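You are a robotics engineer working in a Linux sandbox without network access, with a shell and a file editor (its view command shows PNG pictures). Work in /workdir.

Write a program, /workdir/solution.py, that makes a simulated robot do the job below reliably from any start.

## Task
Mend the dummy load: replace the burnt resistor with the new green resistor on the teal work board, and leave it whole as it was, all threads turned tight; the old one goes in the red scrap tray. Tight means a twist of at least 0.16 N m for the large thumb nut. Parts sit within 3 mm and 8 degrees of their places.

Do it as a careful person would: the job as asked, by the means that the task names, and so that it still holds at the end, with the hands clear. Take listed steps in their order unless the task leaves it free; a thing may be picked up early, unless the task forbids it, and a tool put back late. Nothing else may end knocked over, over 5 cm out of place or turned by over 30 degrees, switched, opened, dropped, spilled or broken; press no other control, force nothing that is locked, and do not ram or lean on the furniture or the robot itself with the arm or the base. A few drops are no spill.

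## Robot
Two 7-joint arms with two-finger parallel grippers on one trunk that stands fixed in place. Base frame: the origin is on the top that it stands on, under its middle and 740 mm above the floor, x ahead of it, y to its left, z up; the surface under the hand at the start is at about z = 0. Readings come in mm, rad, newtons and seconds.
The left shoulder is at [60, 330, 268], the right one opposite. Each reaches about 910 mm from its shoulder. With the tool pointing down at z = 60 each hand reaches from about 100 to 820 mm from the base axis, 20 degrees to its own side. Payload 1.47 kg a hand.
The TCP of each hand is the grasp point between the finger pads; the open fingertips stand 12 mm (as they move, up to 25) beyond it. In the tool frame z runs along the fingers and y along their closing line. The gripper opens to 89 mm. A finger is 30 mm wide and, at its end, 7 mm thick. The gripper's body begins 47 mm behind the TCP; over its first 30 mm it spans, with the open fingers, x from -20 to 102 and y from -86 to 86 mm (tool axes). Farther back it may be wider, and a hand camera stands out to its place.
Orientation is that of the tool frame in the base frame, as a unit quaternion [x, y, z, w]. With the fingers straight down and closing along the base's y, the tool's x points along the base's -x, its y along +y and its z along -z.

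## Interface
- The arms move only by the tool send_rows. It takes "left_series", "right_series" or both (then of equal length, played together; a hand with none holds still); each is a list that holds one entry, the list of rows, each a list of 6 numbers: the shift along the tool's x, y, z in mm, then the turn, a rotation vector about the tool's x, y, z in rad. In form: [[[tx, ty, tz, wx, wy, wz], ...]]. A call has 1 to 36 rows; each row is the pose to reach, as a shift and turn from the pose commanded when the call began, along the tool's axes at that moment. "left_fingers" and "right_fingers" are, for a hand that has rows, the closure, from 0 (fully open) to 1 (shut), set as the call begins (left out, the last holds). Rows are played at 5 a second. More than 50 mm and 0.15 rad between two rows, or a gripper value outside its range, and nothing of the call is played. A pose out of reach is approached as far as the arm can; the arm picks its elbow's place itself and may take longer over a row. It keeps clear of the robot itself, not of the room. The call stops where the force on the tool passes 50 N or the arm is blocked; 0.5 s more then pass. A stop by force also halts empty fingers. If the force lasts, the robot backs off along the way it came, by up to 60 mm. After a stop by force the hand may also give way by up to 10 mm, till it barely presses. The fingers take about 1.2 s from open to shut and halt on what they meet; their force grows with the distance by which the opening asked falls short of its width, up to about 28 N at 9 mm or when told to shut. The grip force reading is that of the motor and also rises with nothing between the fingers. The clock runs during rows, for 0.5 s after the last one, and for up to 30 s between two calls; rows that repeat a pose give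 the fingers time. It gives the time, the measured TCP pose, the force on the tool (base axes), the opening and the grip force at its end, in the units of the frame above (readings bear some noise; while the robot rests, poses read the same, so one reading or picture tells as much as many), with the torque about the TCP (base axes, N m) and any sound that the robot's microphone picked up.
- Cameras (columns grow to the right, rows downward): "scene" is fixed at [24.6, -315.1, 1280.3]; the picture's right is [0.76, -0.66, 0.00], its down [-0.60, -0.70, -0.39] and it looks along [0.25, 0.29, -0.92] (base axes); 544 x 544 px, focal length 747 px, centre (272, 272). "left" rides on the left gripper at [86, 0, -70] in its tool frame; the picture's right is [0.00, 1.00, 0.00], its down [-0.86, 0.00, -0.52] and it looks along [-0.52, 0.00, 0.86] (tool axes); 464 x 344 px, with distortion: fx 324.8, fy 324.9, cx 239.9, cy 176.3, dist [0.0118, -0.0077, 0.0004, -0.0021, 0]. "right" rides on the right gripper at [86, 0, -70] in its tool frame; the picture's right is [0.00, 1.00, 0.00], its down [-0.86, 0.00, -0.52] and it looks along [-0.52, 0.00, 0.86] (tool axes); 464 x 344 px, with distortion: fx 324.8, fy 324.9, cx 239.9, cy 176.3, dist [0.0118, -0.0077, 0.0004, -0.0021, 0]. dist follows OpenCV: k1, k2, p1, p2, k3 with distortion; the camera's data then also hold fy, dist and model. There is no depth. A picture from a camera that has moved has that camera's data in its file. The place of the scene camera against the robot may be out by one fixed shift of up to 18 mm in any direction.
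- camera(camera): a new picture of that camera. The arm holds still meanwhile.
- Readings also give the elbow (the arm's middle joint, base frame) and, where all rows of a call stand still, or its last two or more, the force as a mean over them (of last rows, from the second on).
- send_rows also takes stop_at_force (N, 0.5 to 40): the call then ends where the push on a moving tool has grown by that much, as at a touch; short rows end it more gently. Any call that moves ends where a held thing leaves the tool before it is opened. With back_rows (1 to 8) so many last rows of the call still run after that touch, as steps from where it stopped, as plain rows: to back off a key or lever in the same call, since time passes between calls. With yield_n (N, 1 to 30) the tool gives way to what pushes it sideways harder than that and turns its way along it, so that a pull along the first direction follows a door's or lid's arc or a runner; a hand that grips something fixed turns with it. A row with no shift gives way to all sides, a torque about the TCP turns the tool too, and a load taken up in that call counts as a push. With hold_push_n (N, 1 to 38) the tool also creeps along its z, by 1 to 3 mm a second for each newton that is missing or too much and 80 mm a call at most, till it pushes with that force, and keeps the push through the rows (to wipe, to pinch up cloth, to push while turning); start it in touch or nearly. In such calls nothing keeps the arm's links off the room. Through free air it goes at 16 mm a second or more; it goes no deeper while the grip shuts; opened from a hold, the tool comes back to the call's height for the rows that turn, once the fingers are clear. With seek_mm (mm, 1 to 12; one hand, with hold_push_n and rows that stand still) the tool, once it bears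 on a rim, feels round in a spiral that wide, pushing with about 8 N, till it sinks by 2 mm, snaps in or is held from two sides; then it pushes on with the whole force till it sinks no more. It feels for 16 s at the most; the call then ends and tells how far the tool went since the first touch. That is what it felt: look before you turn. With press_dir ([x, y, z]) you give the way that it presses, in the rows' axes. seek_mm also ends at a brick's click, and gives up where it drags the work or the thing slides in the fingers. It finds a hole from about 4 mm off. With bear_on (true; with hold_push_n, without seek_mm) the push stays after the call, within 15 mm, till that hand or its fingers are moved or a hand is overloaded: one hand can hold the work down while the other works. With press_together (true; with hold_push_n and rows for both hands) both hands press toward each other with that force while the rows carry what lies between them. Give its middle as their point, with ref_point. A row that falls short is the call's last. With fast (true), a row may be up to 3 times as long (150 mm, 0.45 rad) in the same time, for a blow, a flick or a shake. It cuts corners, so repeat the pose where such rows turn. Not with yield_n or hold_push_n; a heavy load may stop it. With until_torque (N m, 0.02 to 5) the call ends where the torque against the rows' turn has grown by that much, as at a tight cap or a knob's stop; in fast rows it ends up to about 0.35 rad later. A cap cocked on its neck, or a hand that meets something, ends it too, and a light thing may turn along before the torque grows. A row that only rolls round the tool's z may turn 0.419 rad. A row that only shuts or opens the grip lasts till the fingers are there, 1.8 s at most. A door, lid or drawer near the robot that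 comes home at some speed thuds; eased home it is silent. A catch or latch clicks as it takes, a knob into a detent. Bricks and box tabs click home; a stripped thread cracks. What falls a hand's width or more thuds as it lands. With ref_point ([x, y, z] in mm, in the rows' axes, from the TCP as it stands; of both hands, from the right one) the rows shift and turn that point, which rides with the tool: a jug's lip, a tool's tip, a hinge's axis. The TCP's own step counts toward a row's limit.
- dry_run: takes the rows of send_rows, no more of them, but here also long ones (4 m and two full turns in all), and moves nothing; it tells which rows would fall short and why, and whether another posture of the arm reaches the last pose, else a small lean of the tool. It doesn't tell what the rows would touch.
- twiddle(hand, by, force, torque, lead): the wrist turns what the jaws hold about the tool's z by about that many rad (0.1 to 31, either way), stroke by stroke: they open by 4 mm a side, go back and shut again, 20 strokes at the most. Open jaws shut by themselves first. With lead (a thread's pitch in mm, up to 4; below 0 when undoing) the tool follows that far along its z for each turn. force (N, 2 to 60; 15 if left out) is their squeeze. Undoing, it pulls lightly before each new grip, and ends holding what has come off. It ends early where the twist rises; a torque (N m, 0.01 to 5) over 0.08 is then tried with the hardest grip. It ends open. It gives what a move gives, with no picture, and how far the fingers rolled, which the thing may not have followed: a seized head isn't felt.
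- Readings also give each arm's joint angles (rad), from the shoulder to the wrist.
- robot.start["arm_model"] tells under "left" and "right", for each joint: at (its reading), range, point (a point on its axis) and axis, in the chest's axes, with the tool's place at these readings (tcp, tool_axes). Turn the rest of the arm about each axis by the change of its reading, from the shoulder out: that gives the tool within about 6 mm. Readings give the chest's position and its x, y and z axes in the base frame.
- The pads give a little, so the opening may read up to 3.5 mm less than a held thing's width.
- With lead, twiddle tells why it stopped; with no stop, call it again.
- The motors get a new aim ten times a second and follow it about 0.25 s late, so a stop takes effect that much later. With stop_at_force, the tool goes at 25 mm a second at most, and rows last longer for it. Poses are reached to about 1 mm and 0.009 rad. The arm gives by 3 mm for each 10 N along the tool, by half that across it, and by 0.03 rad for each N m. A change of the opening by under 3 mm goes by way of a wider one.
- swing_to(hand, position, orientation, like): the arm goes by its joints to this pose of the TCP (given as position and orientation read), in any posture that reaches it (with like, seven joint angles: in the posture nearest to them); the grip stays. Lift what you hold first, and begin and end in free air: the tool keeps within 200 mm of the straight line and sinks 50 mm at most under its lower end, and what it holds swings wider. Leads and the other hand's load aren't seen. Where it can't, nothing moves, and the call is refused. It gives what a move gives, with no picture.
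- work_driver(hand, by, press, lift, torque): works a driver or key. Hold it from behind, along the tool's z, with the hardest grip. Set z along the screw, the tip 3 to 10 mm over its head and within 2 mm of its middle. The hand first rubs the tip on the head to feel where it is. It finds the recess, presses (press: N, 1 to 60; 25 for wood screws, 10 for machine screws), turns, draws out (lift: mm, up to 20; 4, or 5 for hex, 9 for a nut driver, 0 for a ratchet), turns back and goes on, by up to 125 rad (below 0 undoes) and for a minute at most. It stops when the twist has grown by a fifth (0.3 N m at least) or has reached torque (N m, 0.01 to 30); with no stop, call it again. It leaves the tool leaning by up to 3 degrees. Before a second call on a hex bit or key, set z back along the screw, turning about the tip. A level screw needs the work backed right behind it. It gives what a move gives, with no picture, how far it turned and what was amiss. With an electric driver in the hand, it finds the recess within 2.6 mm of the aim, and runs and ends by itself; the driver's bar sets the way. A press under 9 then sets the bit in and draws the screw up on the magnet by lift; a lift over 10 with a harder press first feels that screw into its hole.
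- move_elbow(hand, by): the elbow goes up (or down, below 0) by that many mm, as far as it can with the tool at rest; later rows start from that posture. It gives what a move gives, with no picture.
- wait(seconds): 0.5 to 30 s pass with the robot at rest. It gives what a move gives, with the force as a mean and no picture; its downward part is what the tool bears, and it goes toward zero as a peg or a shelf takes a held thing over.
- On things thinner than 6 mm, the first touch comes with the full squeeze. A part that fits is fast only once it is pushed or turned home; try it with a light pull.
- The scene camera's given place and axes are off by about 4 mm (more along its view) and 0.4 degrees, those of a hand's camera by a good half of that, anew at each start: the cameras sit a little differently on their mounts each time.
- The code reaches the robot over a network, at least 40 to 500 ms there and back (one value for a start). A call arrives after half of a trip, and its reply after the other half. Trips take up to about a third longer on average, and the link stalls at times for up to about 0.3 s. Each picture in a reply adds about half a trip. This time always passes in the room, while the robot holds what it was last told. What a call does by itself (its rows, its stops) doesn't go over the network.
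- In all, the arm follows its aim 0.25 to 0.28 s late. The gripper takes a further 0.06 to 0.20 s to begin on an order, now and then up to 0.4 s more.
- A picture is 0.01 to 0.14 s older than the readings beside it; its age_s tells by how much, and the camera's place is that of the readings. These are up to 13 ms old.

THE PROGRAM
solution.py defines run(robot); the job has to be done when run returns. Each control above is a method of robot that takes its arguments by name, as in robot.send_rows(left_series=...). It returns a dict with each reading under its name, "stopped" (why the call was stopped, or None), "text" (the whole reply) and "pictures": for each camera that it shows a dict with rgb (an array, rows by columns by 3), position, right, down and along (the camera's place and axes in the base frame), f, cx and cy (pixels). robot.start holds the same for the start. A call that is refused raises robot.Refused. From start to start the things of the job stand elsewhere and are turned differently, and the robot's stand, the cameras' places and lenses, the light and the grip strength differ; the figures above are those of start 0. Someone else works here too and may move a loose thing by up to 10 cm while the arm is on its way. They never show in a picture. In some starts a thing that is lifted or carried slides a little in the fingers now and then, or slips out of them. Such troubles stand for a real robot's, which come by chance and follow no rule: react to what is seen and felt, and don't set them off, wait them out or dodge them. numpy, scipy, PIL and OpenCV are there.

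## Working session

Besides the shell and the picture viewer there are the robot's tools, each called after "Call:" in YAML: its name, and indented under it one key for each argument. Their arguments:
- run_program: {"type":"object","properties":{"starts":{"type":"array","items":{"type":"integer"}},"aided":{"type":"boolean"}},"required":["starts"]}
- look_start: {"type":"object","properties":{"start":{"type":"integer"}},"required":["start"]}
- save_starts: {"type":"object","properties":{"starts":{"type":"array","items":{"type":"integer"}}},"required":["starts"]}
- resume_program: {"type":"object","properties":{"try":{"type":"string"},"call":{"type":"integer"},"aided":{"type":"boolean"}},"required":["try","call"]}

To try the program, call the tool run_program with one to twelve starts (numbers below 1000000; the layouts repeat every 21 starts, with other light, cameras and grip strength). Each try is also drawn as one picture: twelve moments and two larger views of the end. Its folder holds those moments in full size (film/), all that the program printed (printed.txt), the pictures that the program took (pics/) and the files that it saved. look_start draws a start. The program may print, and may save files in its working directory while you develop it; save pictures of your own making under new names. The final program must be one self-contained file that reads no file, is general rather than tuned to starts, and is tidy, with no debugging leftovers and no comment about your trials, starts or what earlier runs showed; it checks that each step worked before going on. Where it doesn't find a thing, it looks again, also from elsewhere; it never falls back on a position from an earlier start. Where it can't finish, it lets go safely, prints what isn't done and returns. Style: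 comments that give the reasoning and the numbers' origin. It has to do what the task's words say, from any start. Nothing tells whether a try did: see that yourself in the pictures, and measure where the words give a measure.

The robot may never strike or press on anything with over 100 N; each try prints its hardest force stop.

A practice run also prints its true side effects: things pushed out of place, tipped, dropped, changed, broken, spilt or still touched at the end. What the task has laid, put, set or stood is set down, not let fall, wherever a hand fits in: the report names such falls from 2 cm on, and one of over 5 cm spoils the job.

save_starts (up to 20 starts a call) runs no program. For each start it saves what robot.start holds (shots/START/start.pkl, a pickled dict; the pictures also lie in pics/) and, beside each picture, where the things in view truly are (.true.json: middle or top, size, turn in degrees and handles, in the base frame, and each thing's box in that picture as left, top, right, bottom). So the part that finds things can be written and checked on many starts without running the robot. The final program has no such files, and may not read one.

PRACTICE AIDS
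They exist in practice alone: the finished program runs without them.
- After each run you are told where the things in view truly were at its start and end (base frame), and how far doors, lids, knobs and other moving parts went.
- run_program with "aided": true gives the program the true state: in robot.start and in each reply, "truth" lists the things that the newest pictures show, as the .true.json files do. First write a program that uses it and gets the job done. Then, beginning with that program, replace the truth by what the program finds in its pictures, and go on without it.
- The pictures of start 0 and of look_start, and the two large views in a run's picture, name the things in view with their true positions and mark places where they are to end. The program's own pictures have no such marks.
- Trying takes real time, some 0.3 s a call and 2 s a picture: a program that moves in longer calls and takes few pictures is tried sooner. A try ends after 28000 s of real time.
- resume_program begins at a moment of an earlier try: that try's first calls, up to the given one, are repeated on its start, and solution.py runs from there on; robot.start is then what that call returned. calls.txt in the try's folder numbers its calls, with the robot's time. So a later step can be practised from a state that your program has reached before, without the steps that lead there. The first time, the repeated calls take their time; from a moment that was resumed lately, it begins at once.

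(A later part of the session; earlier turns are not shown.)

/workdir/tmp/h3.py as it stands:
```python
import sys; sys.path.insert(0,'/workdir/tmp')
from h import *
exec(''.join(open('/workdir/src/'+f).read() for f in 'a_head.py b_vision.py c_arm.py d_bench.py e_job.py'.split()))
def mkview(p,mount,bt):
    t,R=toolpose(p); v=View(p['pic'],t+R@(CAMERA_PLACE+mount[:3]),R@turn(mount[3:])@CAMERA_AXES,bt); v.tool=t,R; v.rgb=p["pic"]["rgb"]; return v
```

```bash
cd /workdir && cat src/b_vision.py
```

```text
# ---------------------------------------------------------------------------------------------
# Pictures
# ---------------------------------------------------------------------------------------------

def tints(rgb):
    """log(R/G), log(B/G) and log G of each pixel. Light and colour cast only shift these."""
    log = np.log(cv2.GaussianBlur(np.asarray(rgb, np.float32), (0, 0), 1.0) + 4)
    return np.dstack([log[..., 0] - log[..., 1], log[..., 2] - log[..., 1], log[..., 1]])


def teal(tint):
    """The board under any light: about (-0.37, 0); green cloth has far less blue."""
    return (tint[..., 0] < -0.2) & (np.abs(tint[..., 1]) < 0.17)


# Tests on the tints less the board's own. In these terms the table reads (0.41, -0.11), bare metal
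# and the black base (0.35, 0), brass (0.59, -0.83), the tray (1.1, -0.07), and a good resistor
# (-0.4, -0.3), or a third of that in deep shade. Brass pales in glare, so its bound slants; that
# keeps out tan. The burnt resistor has brown caps (0.46, -0.14), orange rings and a grey middle.
COLOURS = {
    "board": lambda r, b, light: (np.abs(r) < 0.14) & (np.abs(b) < 0.1),
    "table": lambda r, b, light: (np.abs(r - 0.41) < 0.08) & (np.abs(b + 0.12) < 0.06) & (light > -0.3),
    "brass": lambda r, b, light: (r > 0.2) & (b < -0.3) & (b < 0.3 - 1.4 * r),
    "green": lambda r, b, light: (r < 0.05) & (r + 2 * b < -0.22),
    "red": lambda r, b, light: (r > 0.75) & (b > -0.3),
    "silver": lambda r, b, light: (np.abs(r - 0.35) < 0.1) & (np.abs(b) < 0.055) & (light > -0.45),
    "black": lambda r, b, light: (np.abs(r - 0.36) < 0.08) & (np.abs(b) < 0.07) & (light < -0.2),
    "brown": lambda r, b, light: (r - b > 0.46) & (r < 0.78) & (b > -0.33),
    "dark": lambda r, b, light: light < -0.3,
    "burnt": lambda r, b, light: (r > 0.2) & (r + b / 2 < 0.72) & (np.abs(b + 0.2) < 0.25) & (light < 0.2),
}


def opened(mask, thinnest):
    """The mask without strands under that many pixels."""
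    kernel = cv2.getStructuringElement(cv2.MORPH_ELLIPSE, (thinnest, thinnest))
    return cv2.morphologyEx(mask.astype(np.uint8), cv2.MORPH_OPEN, kernel)


def depth_in(mask):
    """How many pixels each one lies inside the mask."""
    return cv2.distanceTransform(mask.astype(np.uint8), cv2.DIST_L2, 5)


class View:
    """A picture with the place and the axes (columns right, down, along) of its camera.

    For one from the hand, `tool` is the place and the axes of the tool.
    """

    def __init__(self, picture, eye, axes, board_tint=None, tool=None):
        self.eye, self.axes, self.tool = eye, axes, tool
        self.focal = np.array([picture["f"], picture.get("fy", picture["f"])], float)
        self.middle = np.array([picture["cx"], picture["cy"]], float)
        self.dist = np.array(picture.get("dist", np.zeros(5)), float)
        rgb = np.asarray(picture["rgb"])
        self.size = np.array(rgb.shape[1::-1])
        self.lab = cv2.GaussianBlur(cv2.cvtColor(rgb.astype(np.float32) / 255, cv2.COLOR_RGB2Lab), (0, 0), 0.7)
        self.tint = tints(rgb)
        self.board_tint = board_tint
        self.masks = {}

    def project(self, points):
        local = (np.asarray(points, float) - self.eye) @ self.axes
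        x, y = np.moveaxis(local[..., :2] / np.maximum(local[..., 2:], 1), -1, 0)
        k1, k2, p1, p2, k3 = self.dist
        r2 = x * x + y * y
        near = r2 < 1.5  # the lens model only holds inside the picture
        radial = k1 * r2 + k2 * r2 ** 2 + k3 * r2 ** 3
        dx = x * radial + 2 * p1 * x * y + p2 * (r2 + 2 * x * x)
        dy = y * radial + 2 * p2 * x * y + p1 * (r2 + 2 * y * y)
        return np.stack([x + near * dx, y + near * dy], -1) * self.focal + self.middle

    def on_level(self, pixels, z):
        """Where the rays of these pixels meet the level z."""
        pixels = np.asarray(pixels, float)
        flat = ((pixels - self.middle) / self.focal).reshape(-1, 1, 2)
        flat = cv2.undistortPoints(flat, np.eye(3), self.dist)[:, 0]
        rays = np.c_[flat, np.ones(len(flat))] @ self.axes.T
        return (self.eye + rays * (z - self.eye[2]) / rays[:, 2:]).reshape(pixels.shape[:-1] + (3,))

    def shows(self, pixels, margin=2):
        return np.all((pixels >= margin) & (pixels <= self.size - 1 - margin), axis=-1)

    def mask(self, colour):
        if colour not in self.masks:
            mask = COLOURS[colour](*np.moveaxis(self.tint - self.board_tint, -1, 0))
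            if colour == "burnt":
                # Its middle looks like the base and the fingers, and so counts only between brown
                # ends: where a disc of 22 mm radius, which just spans that gap, cannot get.
                radius = 22 * self.focal[0] * max(-self.axes[2, 2], 0.5) / (self.eye[2] - 20)
                ends = opened(mask & self.mask("brown"), 5)
                mask &= depth_in(depth_in(ends == 0) < radius) > radius - 2
            self.masks[colour] = mask
        return self.masks[colour]

    def has(self, colour, points):
        """Which of these points are in the picture and show that colour."""
        pixels = self.project(points)
        column, row = np.moveaxis(np.clip(np.rint(pixels), 0, self.size - 1).astype(int), -1, 0)
        return self.mask(colour)[row, column] & self.shows(pixels)

    def blobs(self, colour, thinnest):
        """Outlines of the patches of a colour."""
        masks = [self.mask(colour)]
        if colour == "burnt":  # table in shade may join its patch, but is not as dark as its flanks
            masks.append(self.mask(colour) & self.mask("dark"))
        return [outline for mask in masks
                for outline in cv2.findContours(opened(mask, thinnest), cv2.RETR_EXTERNAL, cv2.CHAIN_APPROX_SIMPLE)[0]
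                if cv2.contourArea(outline) > 25]

    def patch(self, kind, pose):
        """The pixels that would show the part's colour, were it at that pose."""
        patch = np.zeros(self.size[::-1], np.uint8)
        for value, corners in kind.layers(self.eye, pose):
            hull = cv2.convexHull(np.rint(np.clip(self.project(corners), -2000, 2000) * 16).astype(np.int32))
            cv2.fillConvexPoly(patch, hull, value, shift=4)
        return patch

    def match(self, kind, pose):
        """0 to 1: how well the part's colour fills its outline at that pose, and ends there."""
        body = self.patch(kind, pose)
        area = np.count_nonzero(body)
        if area < 25:
            return 0.0
        rim = 2 * int(0.15 * np.sqrt(area) + 1) + 1
        mask = self.mask(kind.colour)
        inside = np.count_nonzero(mask & (body > 0))
        around = np.count_nonzero(mask & (cv2.dilate(body, np.ones((rim, rim), np.uint8)) > body))
        return inside / (area + around)

    def edges(self, points, tangents, reach):
        """For each point of an outline the colour edge within `reach` pixels across it.

        Returns the edges' pixels, the directions searched, and weights from the contrast.
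        """
        pixels = self.project(points)
        along = unit(self.project(points + 0.1 * tangents) - pixels)
        across = along[:, ::-1] * [1, -1]
        steps = np.arange(-reach - 1, reach + 1.01, 0.5)
        profile = 0
        for side in (-1, 0, 1):
            where = (pixels + side * along)[:, None] + steps[:, None] * across[:, None]
            profile = profile + cv2.remap(self.lab, where.astype(np.float32), None, cv2.INTER_LINEAR,
                                          borderMode=cv2.BORDER_REPLICATE) / 3
        slope = np.linalg.norm(profile[:, 2:] - profile[:, :-2], axis=-1)
        before, here, after, steps = slope[:, :-2], slope[:, 1:-1], slope[:, 2:], steps[2:-2]
        peak = (here >= before) & (here > after)
        best = np.arange(len(peak)), np.argmax(peak * np.sqrt(here) * np.exp(-0.5 * (steps / reach) ** 2), 1)
        a, b, c = before[best], here[best], after[best]
        offset = steps[best[1]] + 0.25 * np.clip((a - c) / np.minimum(a - 2 * b + c, -1e-6), -2, 2)
        # Grain alone makes slopes of about 1 Lab unit a pixel; from 5 on an edge is certain.
        weight = np.clip((b - 1) / 4, 0, 1) * peak[best] * self.shows(pixels, reach / 2 + 2)
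        return pixels + offset[:, None] * across, across, weight


def centroid(shape):
    moments = cv2.moments(shape)
    return np.array([moments["m10"], moments["m01"]]) / max(moments["m00"], 1e-9)


def fit(view, outline, pose, shift, tilt=(0, 0, 0), frame=np.eye(3), reaches=(8, 6, 4, 3, 2, 2)):
    """Move a pose until outline(eye, pose) lies on the picture's edges.

    shift (mm) and tilt (degrees) say how far it may be off along and about the axes of `frame`.
    Returns the pose and the share of the outline that found an edge within a pixel.
    """
    slack = np.r_[shift, np.radians(tilt)]
    free = np.diag(slack)[:, slack > 0]

    def posed(x):
        change = free @ x
        return Pose(pose.centre + frame @ change[:3], turn(frame @ change[3:]) @ pose.axis)

    def drawn(x):
        points, tangents = zip(*outline(view.eye, posed(x)))
        return np.vstack(points), np.vstack(tangents)

    x = np.zeros(free.shape[1])
    for reach in reaches:
        points, tangents = drawn(x)
        edge, across, weight = view.edges(points, tangents, reach)
        miss = np.sum((view.project(points) - edge) * across, 1)
        moved = [np.sum((view.project(drawn(x + 1e-3 * e)[0]) - edge) * across, 1) for e in np.eye(len(x))]
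        jacobian = (np.array(moved) - miss).T / 1e-3
        step = np.zeros(len(x))
        for _ in range(8):  # Gauss-Newton, with less and less weight on edges that disagree
            trust = weight / (1 + ((miss + jacobian @ step) / (reach / 4)) ** 2)
            step = np.linalg.solve(jacobian.T @ (trust[:, None] * jacobian) + np.eye(len(x)),
                                   -jacobian.T @ (trust * miss) - x)
        x = x + step
    seen = view.shows(edge) & tangents.any(1)
    return posed(x), np.sum(seen & (weight > 0.3) & (np.abs(miss + jacobian @ step) < 1)) / max(seen.sum(), 1)


# ---------------------------------------------------------------------------------------------
# Shapes. An outline is a list of (points, tangents); a hidden point has no tangent.
# ---------------------------------------------------------------------------------------------

def segment(a, b, count):
    return a + (np.arange(count)[:, None] + 0.5) / count * (b - a), np.tile(unit(b - a), (count, 1))


def arc(centre, axis, toward, radius, count, spread=np.pi):
    """The part of a circle that lies within `spread` of the direction `toward`."""
    u = toward + [1e-6, 2e-6, 3e-6]
    u = unit(u - axis * (u @ axis))
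    v = np.cross(axis, u)
    angle = (2 * (np.arange(count)[:, None] + 0.5) / count - 1) * spread
    return centre + radius * (np.cos(angle) * u + np.sin(angle) * v), np.cos(angle) * v - np.sin(angle) * u


def rectangle(pose, size):
    across = unit(np.cross(UP, pose.axis))
    return np.array([pose.centre + a * size[0] / 2 * pose.axis + b * size[1] / 2 * across
                     for a, b in ((1, 1), (-1, 1), (-1, -1), (1, -1))])


def sides(pose, size):
    corners = rectangle(pose, size)
    return [segment(corners[i - 1], corners[i], int(size[1 - i % 2] / 5)) for i in range(4)]


class Round:
    """A cylinder whose middle `band` mm are coloured."""

    thinnest = 3
    reversible = True  # it looks the same from both ends
    # Tilts in degrees: at which it rests, at which it tips from one rest to the next, and which
    # it may also show when it leans on something.
    RESTS, TIPS, LEANS = (0, 90), (8,), (30, 60)

    def __init__(self, colour, radius, length, band=None):
        self.colour, self.radius, self.length = colour, radius, length
        self.band = band or length
        self.stand = self.height(UP)

    def upright(self, axis):
        return (abs(axis[2]) if self.reversible else axis[2]) > np.cos(0.2)

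    def settled(self, axis):
        """Its axis after it has been let go at this one, on a level floor."""
        if self.reversible and axis[2] < 0:
            return -self.settled(-axis)
        rest = np.radians(self.RESTS[np.searchsorted(self.TIPS, np.degrees(tilt_of(axis)))])
        return np.sin(rest) * level(heading(axis)) + np.cos(rest) * UP

    def height(self, axis):
        """Of its middle over what it rests on."""
        return self.radius * np.hypot(axis[0], axis[1]) + self.length / 2 * abs(axis[2])

    def plan(self, axis):
        """Its length and width as seen from above."""
        return self.length * np.hypot(axis[0], axis[1]) + 2 * self.radius * abs(axis[2]), 2 * self.radius

    def rests(self, long_way):
        """Its axis in each way that it may rest, given the long way of its patch."""
        return [turn(np.radians(tilt) * level(heading(long_way) + eighth * np.pi / 4)) @ UP
                for tilt in self.RESTS + self.LEANS for eighth in range(8 if tilt % 180 else 1)]

    def layers(self, eye, pose):
        """The coloured band, and the nearer end cap that hides some of it."""
        axis = pose.axis if (eye - pose.centre) @ pose.axis > 0 else -pose.axis
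        ring = arc(pose.centre, axis, np.ones(3), self.radius, 20)[0]
        far, near, end = (ring + offset / 2 * axis for offset in (-self.band, self.band, self.length))
        layers = [(1, np.vstack([far, near]))]
        return layers + [(0, np.vstack([near, end]))] if self.band < self.length else layers

    def outline(self, eye, pose):
        toward = eye - pose.centre
        axis = pose.axis if toward @ pose.axis > 0 else -pose.axis
        aside = toward - axis * (toward @ axis)
        spread = np.arccos(min(0.99, self.radius / np.linalg.norm(aside + 1e-6)))  # of the side in view
        near, far = pose.centre + axis * self.length / 2, pose.centre - axis * self.length / 2
        lines = [arc(near, axis, aside, self.radius, 36), arc(far, axis, aside, self.radius, 14, spread)]
        for sign in (-1, 1):
            flank = turn(sign * spread * axis) @ unit(aside) * self.radius
            lines.append(segment(far + flank, near + flank, max(2, int(self.length / 5))))
            if self.band < self.length:
                lines.append(arc(pose.centre + sign * self.band / 2 * axis, axis, aside, self.radius, 14, spread))
        return lines


class Nut(Round):
    """A knurled disc, by which it is seen and held, with a narrow collar below it."""

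    reversible = False
    RESTS, TIPS, LEANS = (0, 47, 90, 180), (38, 75, 112), ()  # at 47 it rests on disc and collar
    BORE = 3.65
    COLLAR = Round("brass", radius=8.0, length=4.8)
    COLLAR_DROP = 7.0  # from the disc's middle to the collar's

    def height(self, axis):
        return max(super().height(axis), self.COLLAR.height(axis) + self.COLLAR_DROP * axis[2])

    def collar(self, pose):
        return Pose(pose.centre - self.COLLAR_DROP * pose.axis, pose.axis)

    def layers(self, eye, pose):
        return super().layers(eye, pose) + self.COLLAR.layers(eye, self.collar(pose))

    def outline(self, eye, pose):
        centre, axis = pose
        from_above = (eye - centre) @ axis > 0
        mouth = centre + axis * (self.length / 2 if from_above else -self.stand)
        lines = super().outline(eye, pose) + [arc(mouth, axis, eye - centre, self.BORE, 16)]
        underside = centre - axis * self.length / 2
        for points, tangents in self.COLLAR.outline(eye, self.collar(pose)):
            rays = eye - points
            crossing = points + rays * ((underside - points) @ axis / (rays @ axis))[:, None]
            behind_disc = from_above & (np.linalg.norm(crossing - underside, axis=1) < self.radius + 1)
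            lines.append((points, tangents * ~behind_disc[:, None]))
        return lines


class Oblong:
    """A box whose top, and whose sides down to `depth`, are coloured. The pose is its top's."""

    thinnest = 9
    reversible = True

    def __init__(self, colour, size, stand, depth=0.0, holes=()):
        self.colour, self.size, self.stand, self.depth, self.holes = colour, size, stand, depth, holes

    def upright(self, axis):
        return True

    def settled(self, axis):
        return level(heading(axis))

    def height(self, axis):
        return self.stand

    def plan(self, axis):
        return self.size

    def rests(self, long_way):
        return [long_way]

    def layers(self, eye, pose):
        top = rectangle(pose, self.size)
        return [(1, np.vstack([top, top - self.depth * UP]))]

    def outline(self, eye, pose):
        normal = np.cross(pose.axis, unit(np.cross(UP, pose.axis)))
        holes = [arc(pose.centre + offset * pose.axis, normal, pose.axis, 3.75, 16) for offset in self.holes]
        return sides(pose, self.size) + holes


class OpenLoad(Oblong):
    """The black base, known best by its four brass sockets and the caps above them."""

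    def circles(self, pose, offset):
        centre = pose.centre + offset * pose.axis
        return [arc(at_height(centre, SOCKET_RIM), UP, pose.axis, 13.5, 24),
                arc(centre + RESISTOR.length * UP, UP, pose.axis, RESISTOR.radius, 24)]

    def layers(self, eye, pose):
        hidden = [(0, np.vstack([points for points, _ in self.circles(pose, offset)])) for offset in SOCKETS]
        return super().layers(eye, pose) + hidden

    def outline(self, eye, pose):
        return [circle for offset in SOCKETS for circle in self.circles(pose, offset)]


NUT = Nut("brass", radius=12.5, length=9.2)
RESISTOR = Round("green", radius=9.3, length=64.0, band=46.0)
BURNT = Round("burnt", radius=9.3, length=64.0)
COVER = Oblong("silver", size=(164.0, 46.0), stand=70.0, holes=STUDS)  # its sides only mirror the board
TRAY = Oblong("red", size=(110.0, 84.0), stand=26.0, depth=26.0)
SHUT_LOAD = Oblong("silver", COVER.size, stand=COVER_TOP - BOARD_TOP)
OPEN_LOAD = OpenLoad("black", BASE_SIZE, stand=BASE_TOP - BOARD_TOP, depth=BASE_TOP - BOARD_TOP)


def sightings(view, kind, floors, may_rest=lambda place, floor: True):
    """Poses that would explain the patches of the kind's colour, the best match first.

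    Each patch is tried on each of the floors (heights), in each way that the part can rest.
    """
    found = []
    for blob in view.blobs(kind.colour, kind.thinnest):
        for floor in floors:
            plan = view.on_level(blob[:, 0], floor + kind.stand)[:, :2].astype(np.float32)
            _, (length, width), angle = cv2.minAreaRect(plan)
            for axis in kind.rests(level(np.radians(angle + 90 * (width > length)))):
                seen = view.on_level(centroid(blob), floor + kind.height(axis))
                pose = Pose(seen, axis)
                if not may_rest(seen, floor):
                    continue
                # A patch's centroid is not the part's middle, least of all at the picture's
                # edge: shift the pose until its own patch has the centroid that is seen.
                for _ in range(6):
                    patch = view.patch(kind, pose)
                    if not 0.3 < cv2.contourArea(blob) / max(np.count_nonzero(patch), 1) < 1.8:
                        break
                    pose = Pose(pose.centre + seen - view.on_level(centroid(patch), seen[2]), axis)
                else:
                    found.append((view.match(kind, pose), pose))
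    return [pose for match, pose in sorted(found, key=lambda entry: -entry[0]) if match > 0.45]


class Chart:
    """The board and what stands on and round it, as heights on a grid."""

    CELL = 4.0
    # Heights assumed for unknown things: on the board, beside it (cloth), and behind it (a leaflet).
    ON, BESIDE, BEHIND = 30.0, 90.0, 270.0

    def __init__(self, views, middle):
        self.corner = at_height(middle - [340, 460, 0], BOARD_TOP)
        rows, columns = np.mgrid[:171, :231]
        points = self.corner + self.CELL * np.dstack([rows, columns, 0 * rows])
        board, table = (np.any([view.has(colour, points) for view in views], 0) for colour in ("board", "table"))
        kernel = np.ones((5, 5), np.uint8)  # thinner strips are edges and shadows
        outlines, _ = cv2.findContours(cv2.morphologyEx(board.astype(np.uint8), cv2.MORPH_OPEN, kernel),
                                       cv2.RETR_EXTERNAL, cv2.CHAIN_APPROX_SIMPLE)
        if not outlines:
            raise Trouble("the teal board is not in sight")
        hull = cv2.convexHull(max(outlines, key=cv2.contourArea))
        self.board = cv2.fillConvexPoly(np.zeros(board.shape, np.uint8), hull, 1) > 0
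        self.middle = points[self.board].mean(0)
        self.places = points[::3, ::3][self.board[::3, ::3]] * [1, 1, 0]
        # Things round the board are taken to rise from their outlines by 3 in 1. The leaflet behind
        # it is too like the table in colour to be outlined, so a slope is assumed all along there.
        around = cv2.morphologyEx((~table & ~self.board).astype(np.uint8), cv2.MORPH_OPEN, kernel)
        inward = self.CELL * depth_in(around)
        behind = points[..., 0] - points[self.board][:, 0].max() - 10
        self.clutter = np.where(self.board, self.ON * ~board, self.slope(inward, self.BESIDE))
        self.backdrop = self.slope(behind, self.BEHIND)

    @staticmethod
    def slope(run, top):
        return np.clip(45 * np.ceil(3 * run / 45), 0, top)  # few distinct heights keep room() quick

    def cell(self, points):
        index = np.rint((np.asarray(points)[..., :2] - self.corner[:2]) / self.CELL).astype(int)
        return tuple(np.moveaxis(np.clip(index, 0, np.array(self.board.shape) - 1), -1, 0))

    def area(self, pose, size):
        corners = np.array(self.cell(rectangle(pose, size))[::-1], np.int32).T.copy()
        return cv2.fillConvexPoly(np.zeros(self.board.shape, np.uint8), corners, 1) > 0

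    def explain(self, pose, size):
        """A known thing, and the strip of board or table that it hides, is no clutter."""
        self.clutter[self.area(pose, np.add(size, 30))] = 0
        self.clutter[self.area(pose, np.add(size, 80)) & ~self.board] = 0

    def room(self, blocks):
        """A function that tells how far points are sideways from anything higher (below 0: in it).

        blocks: known things as (pose, size, top); later ones are drawn over earlier ones.
        The table counts as 1 mm high, so that points below that have to stay on the board.
        """
        heights = 1.0 * ~self.board
        for pose, size, top in blocks:
            heights[self.area(pose, size)] = top
        heights = np.max([heights, self.clutter, self.backdrop], 0)
        tops = np.unique(heights)
        distances = [depth_in(heights <= top) - depth_in(heights > top) for top in tops]
        distances = np.clip(distances, -50, 50) * self.CELL

        def least(points):
            layer = np.searchsorted(tops[1:], points[..., 2])
            return distances[(layer, *self.cell(points))].min(-1)

        return least
```

```bash
cd /workdir && cat src/z_dev.py src/x_drop.py; ls runs | tail -40
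```

```text
# ======== practice only: logging wrapper ========
import pickle, time, traceback
np.set_printoptions(precision=1, suppress=True, linewidth=250)
_run = run
LOG = None
SPY = None
def log(*a):
    print(*a, file=LOG, flush=True)
class Spy:
    def __init__(s, robot):
        s.r = robot; s.Refused = robot.Refused; s.start = robot.start; s.last = robot.start; s.pics = []; s.truth = robot.start.get('truth'); s.n = 0; s.hook = None; s.t0 = time.time()
    def __getattr__(s, name):
        def call(**k):
            if s.hook: k = s.hook(name, k) or k
            s.n += 1
            if s.last['time_s'] > 1700 or time.time() - s.t0 > 3000: raise RuntimeError('time limit')
            try: r = getattr(s.r, name)(**k)
            except s.Refused as e:
                log('REFUSED', name, e); raise
            if r.get('truth'): s.truth = r['truth']
            if name == 'camera':
                p = dict(r['pictures'][k['camera']]); p['rgb'] = cv2.imencode('.png', p['rgb'])[1]
                tag = '>'.join(f.name for f in traceback.extract_stack()[:-1] if f.name not in ('run', '<lambda>', 'look', 'bring', 'w', '<listcomp>', '<module>') and 'solution' in f.filename)
                s.pics.append(dict(tag=tag, pic=p, truth=r.get('truth'), read={a: v for a, v in s.last.items() if a.startswith('left') or a == 'time_s'}))
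                log('PIC', len(s.pics) - 1, tag)
            elif 'left_position' in r:
                s.last = r
                o = {a: (round(b, 2) if isinstance(b, float) else b) for a, b in k.items() if 'series' not in a and a not in ('position', 'orientation', 'like')}
                R = Rotation.from_quat(r['left_orientation']).as_matrix()
                extra = [l for l in r['text'].split('\n') if not l.startswith(('right', 'chest', 'left_', 'time_s', 'left joints', 'stops so'))]
                log('#%d t%.1f' % (s.n, r['time_s']), name, o, 'p', np.array(r['left_position']), 'yaw %.0f' % np.degrees(heading(R[:, 0])), 'q3 %.1f q7 %.1f' % (r['left_joint angles'][2], r['left_joint angles'][6]), 'F', np.array(r['left_wrist_force']), 'Tz', r['left_wrist_torque'][2], 'w', r['left_width'], extra or '')
            return r
        return call
NAMES = {'nut': 'large thumb nut', 'cover': 'vented cover', 'new': 'green resistor', 'burnt': 'burnt resistor', 'tray': 'red scrap tray', 'load': 'dummy load base'}
def true_near(part, c):
    name = [v for k, v in NAMES.items() if k in part.name][0]
    T = [t for t in (SPY.truth or []) if t['name'] == name and 'centre' in t]
    if not T: return 'no truth'
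    t = min(T, key=lambda t: gap(t['centre'], c)); dz = {'large thumb nut': 2.4, 'vented cover': 35, 'red scrap tray': 13}.get(name, 0)
    if name == 'large thumb nut': dz *= np.cos(np.radians(t.get('tilt', 0)))
    return 'err %s tilt %s' % (c - np.array(t['centre']) - dz * UP, t.get('tilt'))
def after(cls, name, note):
    f = getattr(cls, name)
    def w(self, *a, **k):
        try: r = f(self, *a, **k)
        except (Setback, Trouble) as e:
            log('  !!', name, repr(e)); raise
        note(self, r, *a); return r
    setattr(cls, name, w)
after(Bench, 'candidates', lambda b, r, part, *a: log('  cand', part.name, [('%.2f/%.2f' % (sc / max(su, 1e-6), su), p.centre.round(1).tolist(), p.axis.round(2).tolist()) for sc, p, su in r[:3]], true_near(part, r[0][1].centre) if r else ''))
after(Bench, 'spot', lambda b, r, part, g: log('  spot', part.name, r[0].centre, r[0].axis.round(2).tolist(), 'yaw %.0f pitch %.0f' % (np.degrees(r[1]), np.degrees(r[2]))))
after(Job, 'reach_for', lambda j, g, part: log('  grasp', part.name, part.pose.centre, part.pose.axis.round(2).tolist(), 'off', g.offset, 'yaw %.0f pitch %.0f w %.0f' % (*np.degrees([g.yaw, g.pitch]), g.width), g.rights, true_near(part, part.pose.centre)))
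after(Bench, 'calibrate', lambda b, r, v: log('  mount', b.arm.mount[:3], b.arm.mount[3:] * 1000, [true_near(n, n.pose.centre) for n in b.nuts]))
after(Job, 'measure_grip', lambda j, r, part: log('  grip', j.grip.centre, true_near(part, j.arm.measured()[0] + j.arm.measured()[1] @ j.grip.centre)))
for _n in ('pick_up', 'lay_down', 'insert', 'reach_for', 'put_in_tray', 'screw_on'):
    after(Job, _n, lambda j, r, part, *a, _n=_n: log('== t%.0f' % SPY.last['time_s'], _n, part.name))
_init = Job.__init__
def _i(self, robot):
    _init(self, robot); SPY.job = self
Job.__init__ = _i
def run(robot):
    global LOG, SPY
    LOG = open('log.txt', 'w'); SPY = Spy(robot); t0 = time.time()
    if 'inject' in globals(): inject(SPY)
    try: globals().get('practice', _run)(SPY)
    except Exception as e:
        traceback.print_exc(file=LOG); print('CRASH', repr(e))
    finally:
        b = SPY.job.bench
        pickle.dump(SPY.pics, open('pics.pkl', 'wb')); pickle.dump((SPY.job.arm.mount, SPY.job.arm.board_tint, b.chart and vars(b.chart)), open('state.pkl', 'wb'))
        print('wall %.0f sim %.0f pics %d' % (time.time() - t0, SPY.last['time_s'], len(SPY.pics))); LOG.close()

def practice(robot):
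    rng = np.random.default_rng(int(np.asarray(robot.start['pictures']['scene']['rgb']).sum()) % 100000)
    job = Job(robot); arm, bench = job.arm, job.bench
    steps = dict(enumerate(s for _, s in job.steps()))
    def true_of(part):
        name = [v for k, v in NAMES.items() if k in part.name][0]
        return [(t['centre'], t.get('tilt')) for t in SPY.truth if t['name'] == name and 'centre' in t and not any(gap(t['centre'], c) < 5 for c in bench.twins(part))]
    def drop(part):
        load = bench.load.pose.centre
        res = part in (bench.new, bench.burnt)
        mode = rng.choice(['side', 'side', 'lane', 'lane'] if res else ['edge', 'edge', 'pitch'])
        pitch = 0.0
        if res:
            seat = bench.seat(bench.socket).centre
            place = seat + [rng.normal(0, .7), rng.normal(0, .7), 0] if 'socket' in mode else seat + [rng.choice([-1, 1]) * rng.uniform(2, 47), 0, 0] if 'side' in mode else load + [rng.choice([-80, 80]), rng.uniform(-120, 120), 0]
            yaw = -np.pi / 2
        elif mode == 'edge':
            place = load + [rng.choice([-1, 1]) * rng.uniform(18, 45), rng.uniform(-80, 80), 0]; yaw = outward(place)
        else:
            place = load + [rng.choice([-90, 90]), rng.uniform(-120, 120), 0]; pitch = rng.uniform(0.3, 1.0); yaw = outward(place)
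        job.carry(part, place, yaw, pitch)
        if 'lane' in mode:
            arm.held_width = None; goal = arm.position + [0, 90, 0]
            arm.play(arm.rows_through(np.linspace(arm.aim(), np.r_[goal, arm.yaw, 0], 4)[1:]), goal, arm.yaw, 0.0, left_fingers=0.3)
        else: arm.open(42)
        job.grip = None
        robot.wait(seconds=3); arm.rise(); arm.look_down(at_height(load, 520))
        log('DROP', part.name, mode, place, '->', true_of(part))
    _bring = job.bring
    plan = {'burnt resistor:put_in_tray': 1}
    def bring(part, put):
        for k in list(plan):
            if k.startswith(part.name) and plan[k] and (('screw' in k) == (bench.socket is not None and part in bench.nuts)):
                plan[k] -= 1; t0 = SPY.last['time_s']
                _bring(part, drop); _bring(part, put)
                log('RESULT ok', part.name, 't %.0f' % (SPY.last['time_s'] - t0)); return
        _bring(part, put)
    job.bring = bring
    global print
    print = lambda *a, **k: __builtins__['print'](*a, **k) if k or 'Trying again' not in str(a) else log('SETBACK', *a)
    try:
        for s in list(steps.values())[:5]: s()
        print('all done')
    except (Trouble, Setback) as e:
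        log('RESULT FAILED', e); print('FAILED', e)
    job.stand_clear()
019_start9
020_start42
020_start43
020_start44
020_start45
020_start46
020_start47
020_start48
020_start49
020_start50
020_start51
020_start52
020_start53
021_start49
022_start49
023_start49
024_start49
025_start49
026_start54
026_start55
026_start56
026_start57
026_start58
026_start59
026_start60
026_start61
026_start64
026_start66
026_start69
026_start74
027_start100
027_start121
027_start142
027_start58
027_start63
027_start65
027_start67
027_start68
027_start70
027_start79
```

```bash
cd /workdir && ls tmp | head -80; ls shots | tr '\n' ' '; cat tmp/ed.py; cat tmp/t31.py; for d in runs/026_* runs/027_* runs/020_*; do echo $d $(grep -m1 'grasp cover' $d/log.txt | cut -c1-50) $(grep -m1 'spot cover' $d/log.txt); done
```

```text
after.txt
aided1.py
before.txt
bp.py
burnt_set.pkl
cal008.pkl
dump.py
e40.py
e41.py
e42.py
e43.py
ed.py
fk.py
h.py
h2.py
h3.py
ims_burnt.pkl
ims_cover.pkl
ims_new.pkl
ims_nut.pkl
lg.py
lib0.py
lib1.py
lib2.py
m.png
m0.png
m1.png
mont.py
o.png
o0.txt
o1.txt
o39.pkl
park.py
pl.sh
sc0.png
sc12.png
sc18.png
sc6.png
slides.py
summ.py
t1.py
t10.py
t11.py
t12.py
t13.py
t14.py
t15.py
t16.py
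t17.py
t2.py
t20.py
t21.py
t22.py
t23.py
t24.py
t25.py
t26.py
t27.py
t28.py
t29.py
t3.py
t30.py
t31.py
t32.py
t33.py
t34.py
t35.py
t36.py
t37.py
t38.py
t39.py
t4.py
t41.py
t42.py
t5.py
t50.py
t51.py
t6.py
t7.py
t8.py
0 1 10 107 11 12 13 14 15 16 17 18 19 2 22 3 4 424243 5 5003 6 7 777777 8 9 99999 def sub(path, old, new, count=1):
    s=open(path).read()
    assert s.count(old)>=1, (path, old[:60])
    assert count!=1 or s.count(old)==1, (path, 'many', old[:60])
    open(path,'w').write(s.replace(old,new))
def between(path, start, end, new):
    s=open(path).read(); a=s.index(start); b=s.index(end,a) if end else len(s)
    open(path,'w').write(s[:a]+new+s[b:])
A,B,C,D,J=['/workdir/src/'+f for f in 'a_head.py b_vision.py c_arm.py d_bench.py e_job.py'.split()]
from h3 import *
import os,time,sys,collections
class FakeArm:
    n=0
    def reaches(s,p,yaw,pitch):
        s.n+=1
        w=gap(p-247*np.sin(pitch)*level(yaw),SHOULDER)
        cam=p+tool_axes(yaw,pitch)@[102,0,-60]
        return 160<w<665 and gap(p,SHOULDER)<720 and gap(cam,[0,0])>150 and abs(yaw-outward(p))<2.9
def setup(run):
    P=load(run); mount,bt,ch=pickle.load(open(f'/workdir/runs/{run}/state.pkl','rb'))
    views=[mkview(p,mount*0,bt) for p in P[:3]]
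    b=Bench(FakeArm()); mid=ch['corner']+[340,460,0]; b.chart=Chart(views,mid)
    b.pick_out(b.load,views); b.cover.pose=b.load.pose
    for n,s in zip(b.nuts,STUDS): n.pose=Pose(b.on_load(s,NUT_HOME),UP)
    b.chart.explain(b.load.pose, np.add(BASE_SIZE, (2 * PLUG, 0)))
    for part in (b.tray,b.new): b.pick_out(part,views); b.chart.explain(*part.block()[:2])
    for part in (*b.nuts,b.cover):
        part.pose=b.spot(part,Pose(part.grip*UP,level(0) if part is b.cover else -UP))[0]
    b.socket=24.; b.load.kind,b.load.pose=OPEN_LOAD,Pose(b.on_load(0,BASE_TOP),b.load.pose.axis)
    return b
def chartim(b):
    H=1.0*~b.chart.board*10
    for pose,size,top in b.blocks(None): H[b.chart.area(pose,size)]=top
    H=np.max([H,b.chart.clutter,b.chart.backdrop],0); im=cv2.applyColorMap(np.clip(H*1.7,0,255).astype(np.uint8),cv2.COLORMAP_JET)[::-1,::-1]
    return cv2.resize(im,None,fx=1.8,fy=1.8,interpolation=cv2.INTER_NEAREST)
if __name__=='__main__':
    runs=sorted(os.path.basename(r) for r in glob.glob('/workdir/runs/011_start*'))[int(sys.argv[1])::2]
    rng=np.random.default_rng(int(sys.argv[1])+10); ims=[]
    for run in runs:
        t0=time.time(); b=setup(run); ims.append(chartim(b)); print(run,'setup %.1f'%(time.time()-t0),flush=True)
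        for k,(part,tilt) in enumerate([(b.new,90),(b.new,90),(b.new,90),(b.nuts[0],90),(b.nuts[1],90),(b.nuts[0],180),(b.nuts[1],180)]):
            keep=part.pose
            if part in b.nuts: b.cover.pose=Pose(b.on_load(0,COVER_TOP),b.load.pose.axis); b.socket=None
            room=b.chart.room(b.blocks(part))
            while True:
                c=b.load.pose.centre+[rng.normal(0,90),rng.normal(0,100),0]; ax=turn(np.radians(tilt)*level(rng.uniform(0,7)))@UP
                fl=b.floor_under(part,c)
                if fl is None: continue
                c[2]=fl+part.kind.height(ax)
                if room(np.array([c+s*ax*part.kind.length/2 for s in (-1,-.5,0,.5,1)]))>part.kind.radius: break
            part.pose=Pose(c,ax); line='  %s %d at %s:'%(part.name[:6],tilt,(c-b.load.pose.centre*[1,1,0]).round()); t0=time.time(); b.arm.n=0
            for step in range(6):
                g=b.in_reach(part.pose,b.grasps(part))
                if g is None: line+=' NOREACH'; break
                axes=tool_axes(g.yaw,g.pitch); hand=room(part.pose.centre+g.offset+hand_points(round(opening_for(g)))@axes.T)
                grip=Pose(-axes.T@g.offset,axes.T@g.axis)
                line+=' [p%.0f w%.0f room %.0f%s'%(np.degrees(g.pitch),g.width,hand,' R' if g.rights else '')
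                try: pose,yaw,pitch=b.spot(part,grip)
                except Trouble: line+=' NOSPOT'; break
                line+=' > p%.0f t%.0f]'%(np.degrees(pitch),np.degrees(tilt_of(pose.axis))); part.pose=pose
                if part.kind.upright(pose.axis): break
            else: line+=' LOOP'
            print(line,'%.0fs %d dry'%(time.time()-t0,b.arm.n),flush=True); part.pose=keep
    grid(ims,3,'/workdir/tmp/m%s.png'%sys.argv[1])
runs/026_start54 grasp cover [363.9 136.2 103. ] [0.0, -1.0, 0.0] spot cover [358.7 333.4 79. ] [1.0, -0.0, 0.0] yaw -0 pitch 0
runs/026_start55 grasp cover [364. 85.9 103. ] [0.0, -1.0, 0.0] spot cover [373.7 276.7 79. ] [1.0, -0.0, 0.0] yaw -0 pitch 0
runs/026_start56 grasp cover [363.9 136.2 103. ] [0.0, -1.0, 0.0] spot cover [370.3 335.4 79. ] [1.0, 0.0, 0.0] yaw 0 pitch 0
runs/026_start57 grasp cover [314. 36. 103.] [-0.0, -1.0, 0.0] o spot cover [333.5 252.2 79. ] [1.0, -0.0, 0.0] yaw -0 pitch 0
runs/026_start58 grasp cover [363.7 136. 103. ] [-0.0, -1.0, 0.0 spot cover [366. 335.2 79. ] [1.0, -0.0, 0.0] yaw -0 pitch 0
runs/026_start59 grasp cover [364. 36.1 103. ] [0.0, -1.0, 0.0] spot cover [371.4 233.5 79. ] [1.0, -0.0, 0.0] yaw 0 pitch 0
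runs/026_start60 grasp cover [363.9 136.5 103. ] [0.0, -1.0, 0.0] spot cover [369.9 330.4 79. ] [1.0, -0.0, 0.0] yaw -0 pitch 0
runs/026_start61 grasp cover [363.8 36.4 103. ] [0.0, -1.0, 0.0] spot cover [372.5 229.4 79. ] [1.0, 0.0, 0.0] yaw -0 pitch 0
runs/026_start64 grasp cover [364. 36.3 103. ] [-0.0, -1.0, 0.0 spot cover [378.2 227.7 79. ] [1.0, -0.0, 0.0] yaw -0 pitch 0
runs/026_start66 grasp cover [364. 136.4 103. ] [-0.0, -1.0, 0.0 spot cover [364.8 347.2 79. ] [1.0, -0.01, 0.0] yaw -0 pitch 0
runs/026_start69 grasp cover [363.8 36.6 103. ] [0.0, -1.0, 0.0] spot cover [379.1 224.3 79. ] [1.0, 0.0, 0.0] yaw 0 pitch 0
runs/026_start74 grasp cover [313.9 35.9 103. ] [-0.0, -1.0, 0.0 spot cover [329.2 249.4 79. ] [1.0, -0.0, 0.0] yaw -0 pitch 0
runs/027_start100 grasp cover [363.6 136.2 103. ] [0.0, -1.0, 0.0] spot cover [361.2 335.3 79. ] [1.0, 0.0, 0.0] yaw 0 pitch 0
runs/027_start121 grasp cover [363.9 136.2 103. ] [-0.0, -1.0, 0.0 spot cover [370.5 325.3 79. ] [1.0, -0.01, 0.0] yaw -0 pitch 0
runs/027_start142 grasp cover [364. 136.6 103. ] [0.0, -1.0, 0.0] spot cover [359.6 331.6 79. ] [1.0, 0.0, 0.0] yaw -0 pitch 0
runs/027_start58 grasp cover [364. 137. 103.] [0.0, -1.0, 0.0] of spot cover [366. 335.1 79. ] [1.0, -0.0, 0.0] yaw -0 pitch 0
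runs/027_start63 grasp cover [364.1 86.7 103. ] [-0.0, -1.0, 0.0 spot cover [370.6 278.8 79. ] [1.0, -0.0, 0.0] yaw -0 pitch 0
runs/027_start65 grasp cover [364.4 136.1 103. ] [0.0, -1.0, 0.0] spot cover [360.1 327.9 79. ] [1.0, -0.0, 0.0] yaw -0 pitch 0
runs/027_start67 grasp cover [363.9 36.4 103. ] [0.0, -1.0, 0.0] spot cover [380.4 228.3 79. ] [1.0, -0.0, 0.0] yaw -0 pitch 0
runs/027_start68 grasp cover [363.8 36.3 103. ] [-0.0, -1.0, 0.0 spot cover [373.3 234.9 79. ] [1.0, -0.0, 0.0] yaw 0 pitch 0
runs/027_start70 grasp cover [363.8 -13.3 103. ] [-0.0, -1.0, 0.0 spot cover [395.4 185.7 79. ] [1.0, 0.0, 0.0] yaw -0 pitch 0
runs/027_start79 grasp cover [364.2 136.5 103. ] [0.0, -1.0, 0.0] spot cover [370.2 327.7 79. ] [1.0, 0.0, 0.0] yaw -0 pitch 0
runs/020_start42 grasp cover [363.6 86.4 103. ] [0.0, -1.0, 0.0] spot cover [366.7 280.1 79. ] [1.0, -0.0, 0.0] yaw -0 pitch 0
runs/020_start43 grasp cover [363.5 36. 101.9] [0.0, -1.0, 0.0] spot cover [374.5 232.6 79. ] [1.0, -0.0, 0.0] yaw -0 pitch 0
runs/020_start44 grasp cover [364. 136.6 103. ] [0.0, -1.0, 0.0] spot cover [360. 329.3 79. ] [1.0, -0.0, 0.0] yaw -0 pitch 0
runs/020_start45 grasp cover [363.8 136.2 103. ] [0.0, -1.0, 0.0] spot cover [364.4 347. 79. ] [1.0, 0.0, 0.0] yaw 0 pitch 0
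runs/020_start46 grasp cover [363.7 36.3 103. ] [-0.0, -1.0, 0.0 spot cover [381.2 233.7 79. ] [1.0, 0.0, 0.0] yaw -0 pitch 0
runs/020_start47 grasp cover [363.8 36.1 103. ] [0.0, -1.0, 0.0] spot cover [380.4 231.7 79. ] [1.0, -0.0, 0.0] yaw 0 pitch 0
runs/020_start48 grasp cover [364.1 36.3 103. ] [0.0, -1.0, 0.0] spot cover [376. 234.7 79. ] [1.0, 0.0, 0.0] yaw 0 pitch 0
runs/020_start49 grasp cover [364.1 -13.7 103. ] [0.0, -1.0, 0.0] spot cover [381.9 185.7 79. ] [1.0, 0.0, 0.0] yaw 0 pitch 0
runs/020_start50 grasp cover [364. 36.1 103. ] [-0.0, -1.0, 0.0 spot cover [380.7 232.6 79. ] [1.0, -0.0, 0.0] yaw -0 pitch 0
runs/020_start51 grasp cover [363.8 35.9 103. ] [0.0, -1.0, 0.0] spot cover [373. 234.6 79. ] [1.0, -0.0, 0.0] yaw 0 pitch 0
runs/020_start52 grasp cover [314. 36.2 103. ] [0.0, -1.0, 0.0] spot cover [322.6 228.8 79. ] [1.0, -0.0, 0.0] yaw -0 pitch 0
runs/020_start53 grasp cover [313.9 36.2 103. ] [0.0, -1.0, 0.0] spot cover [339.7 250.2 79. ] [1.0, -0.01, 0.0] yaw -0 pitch 0
```

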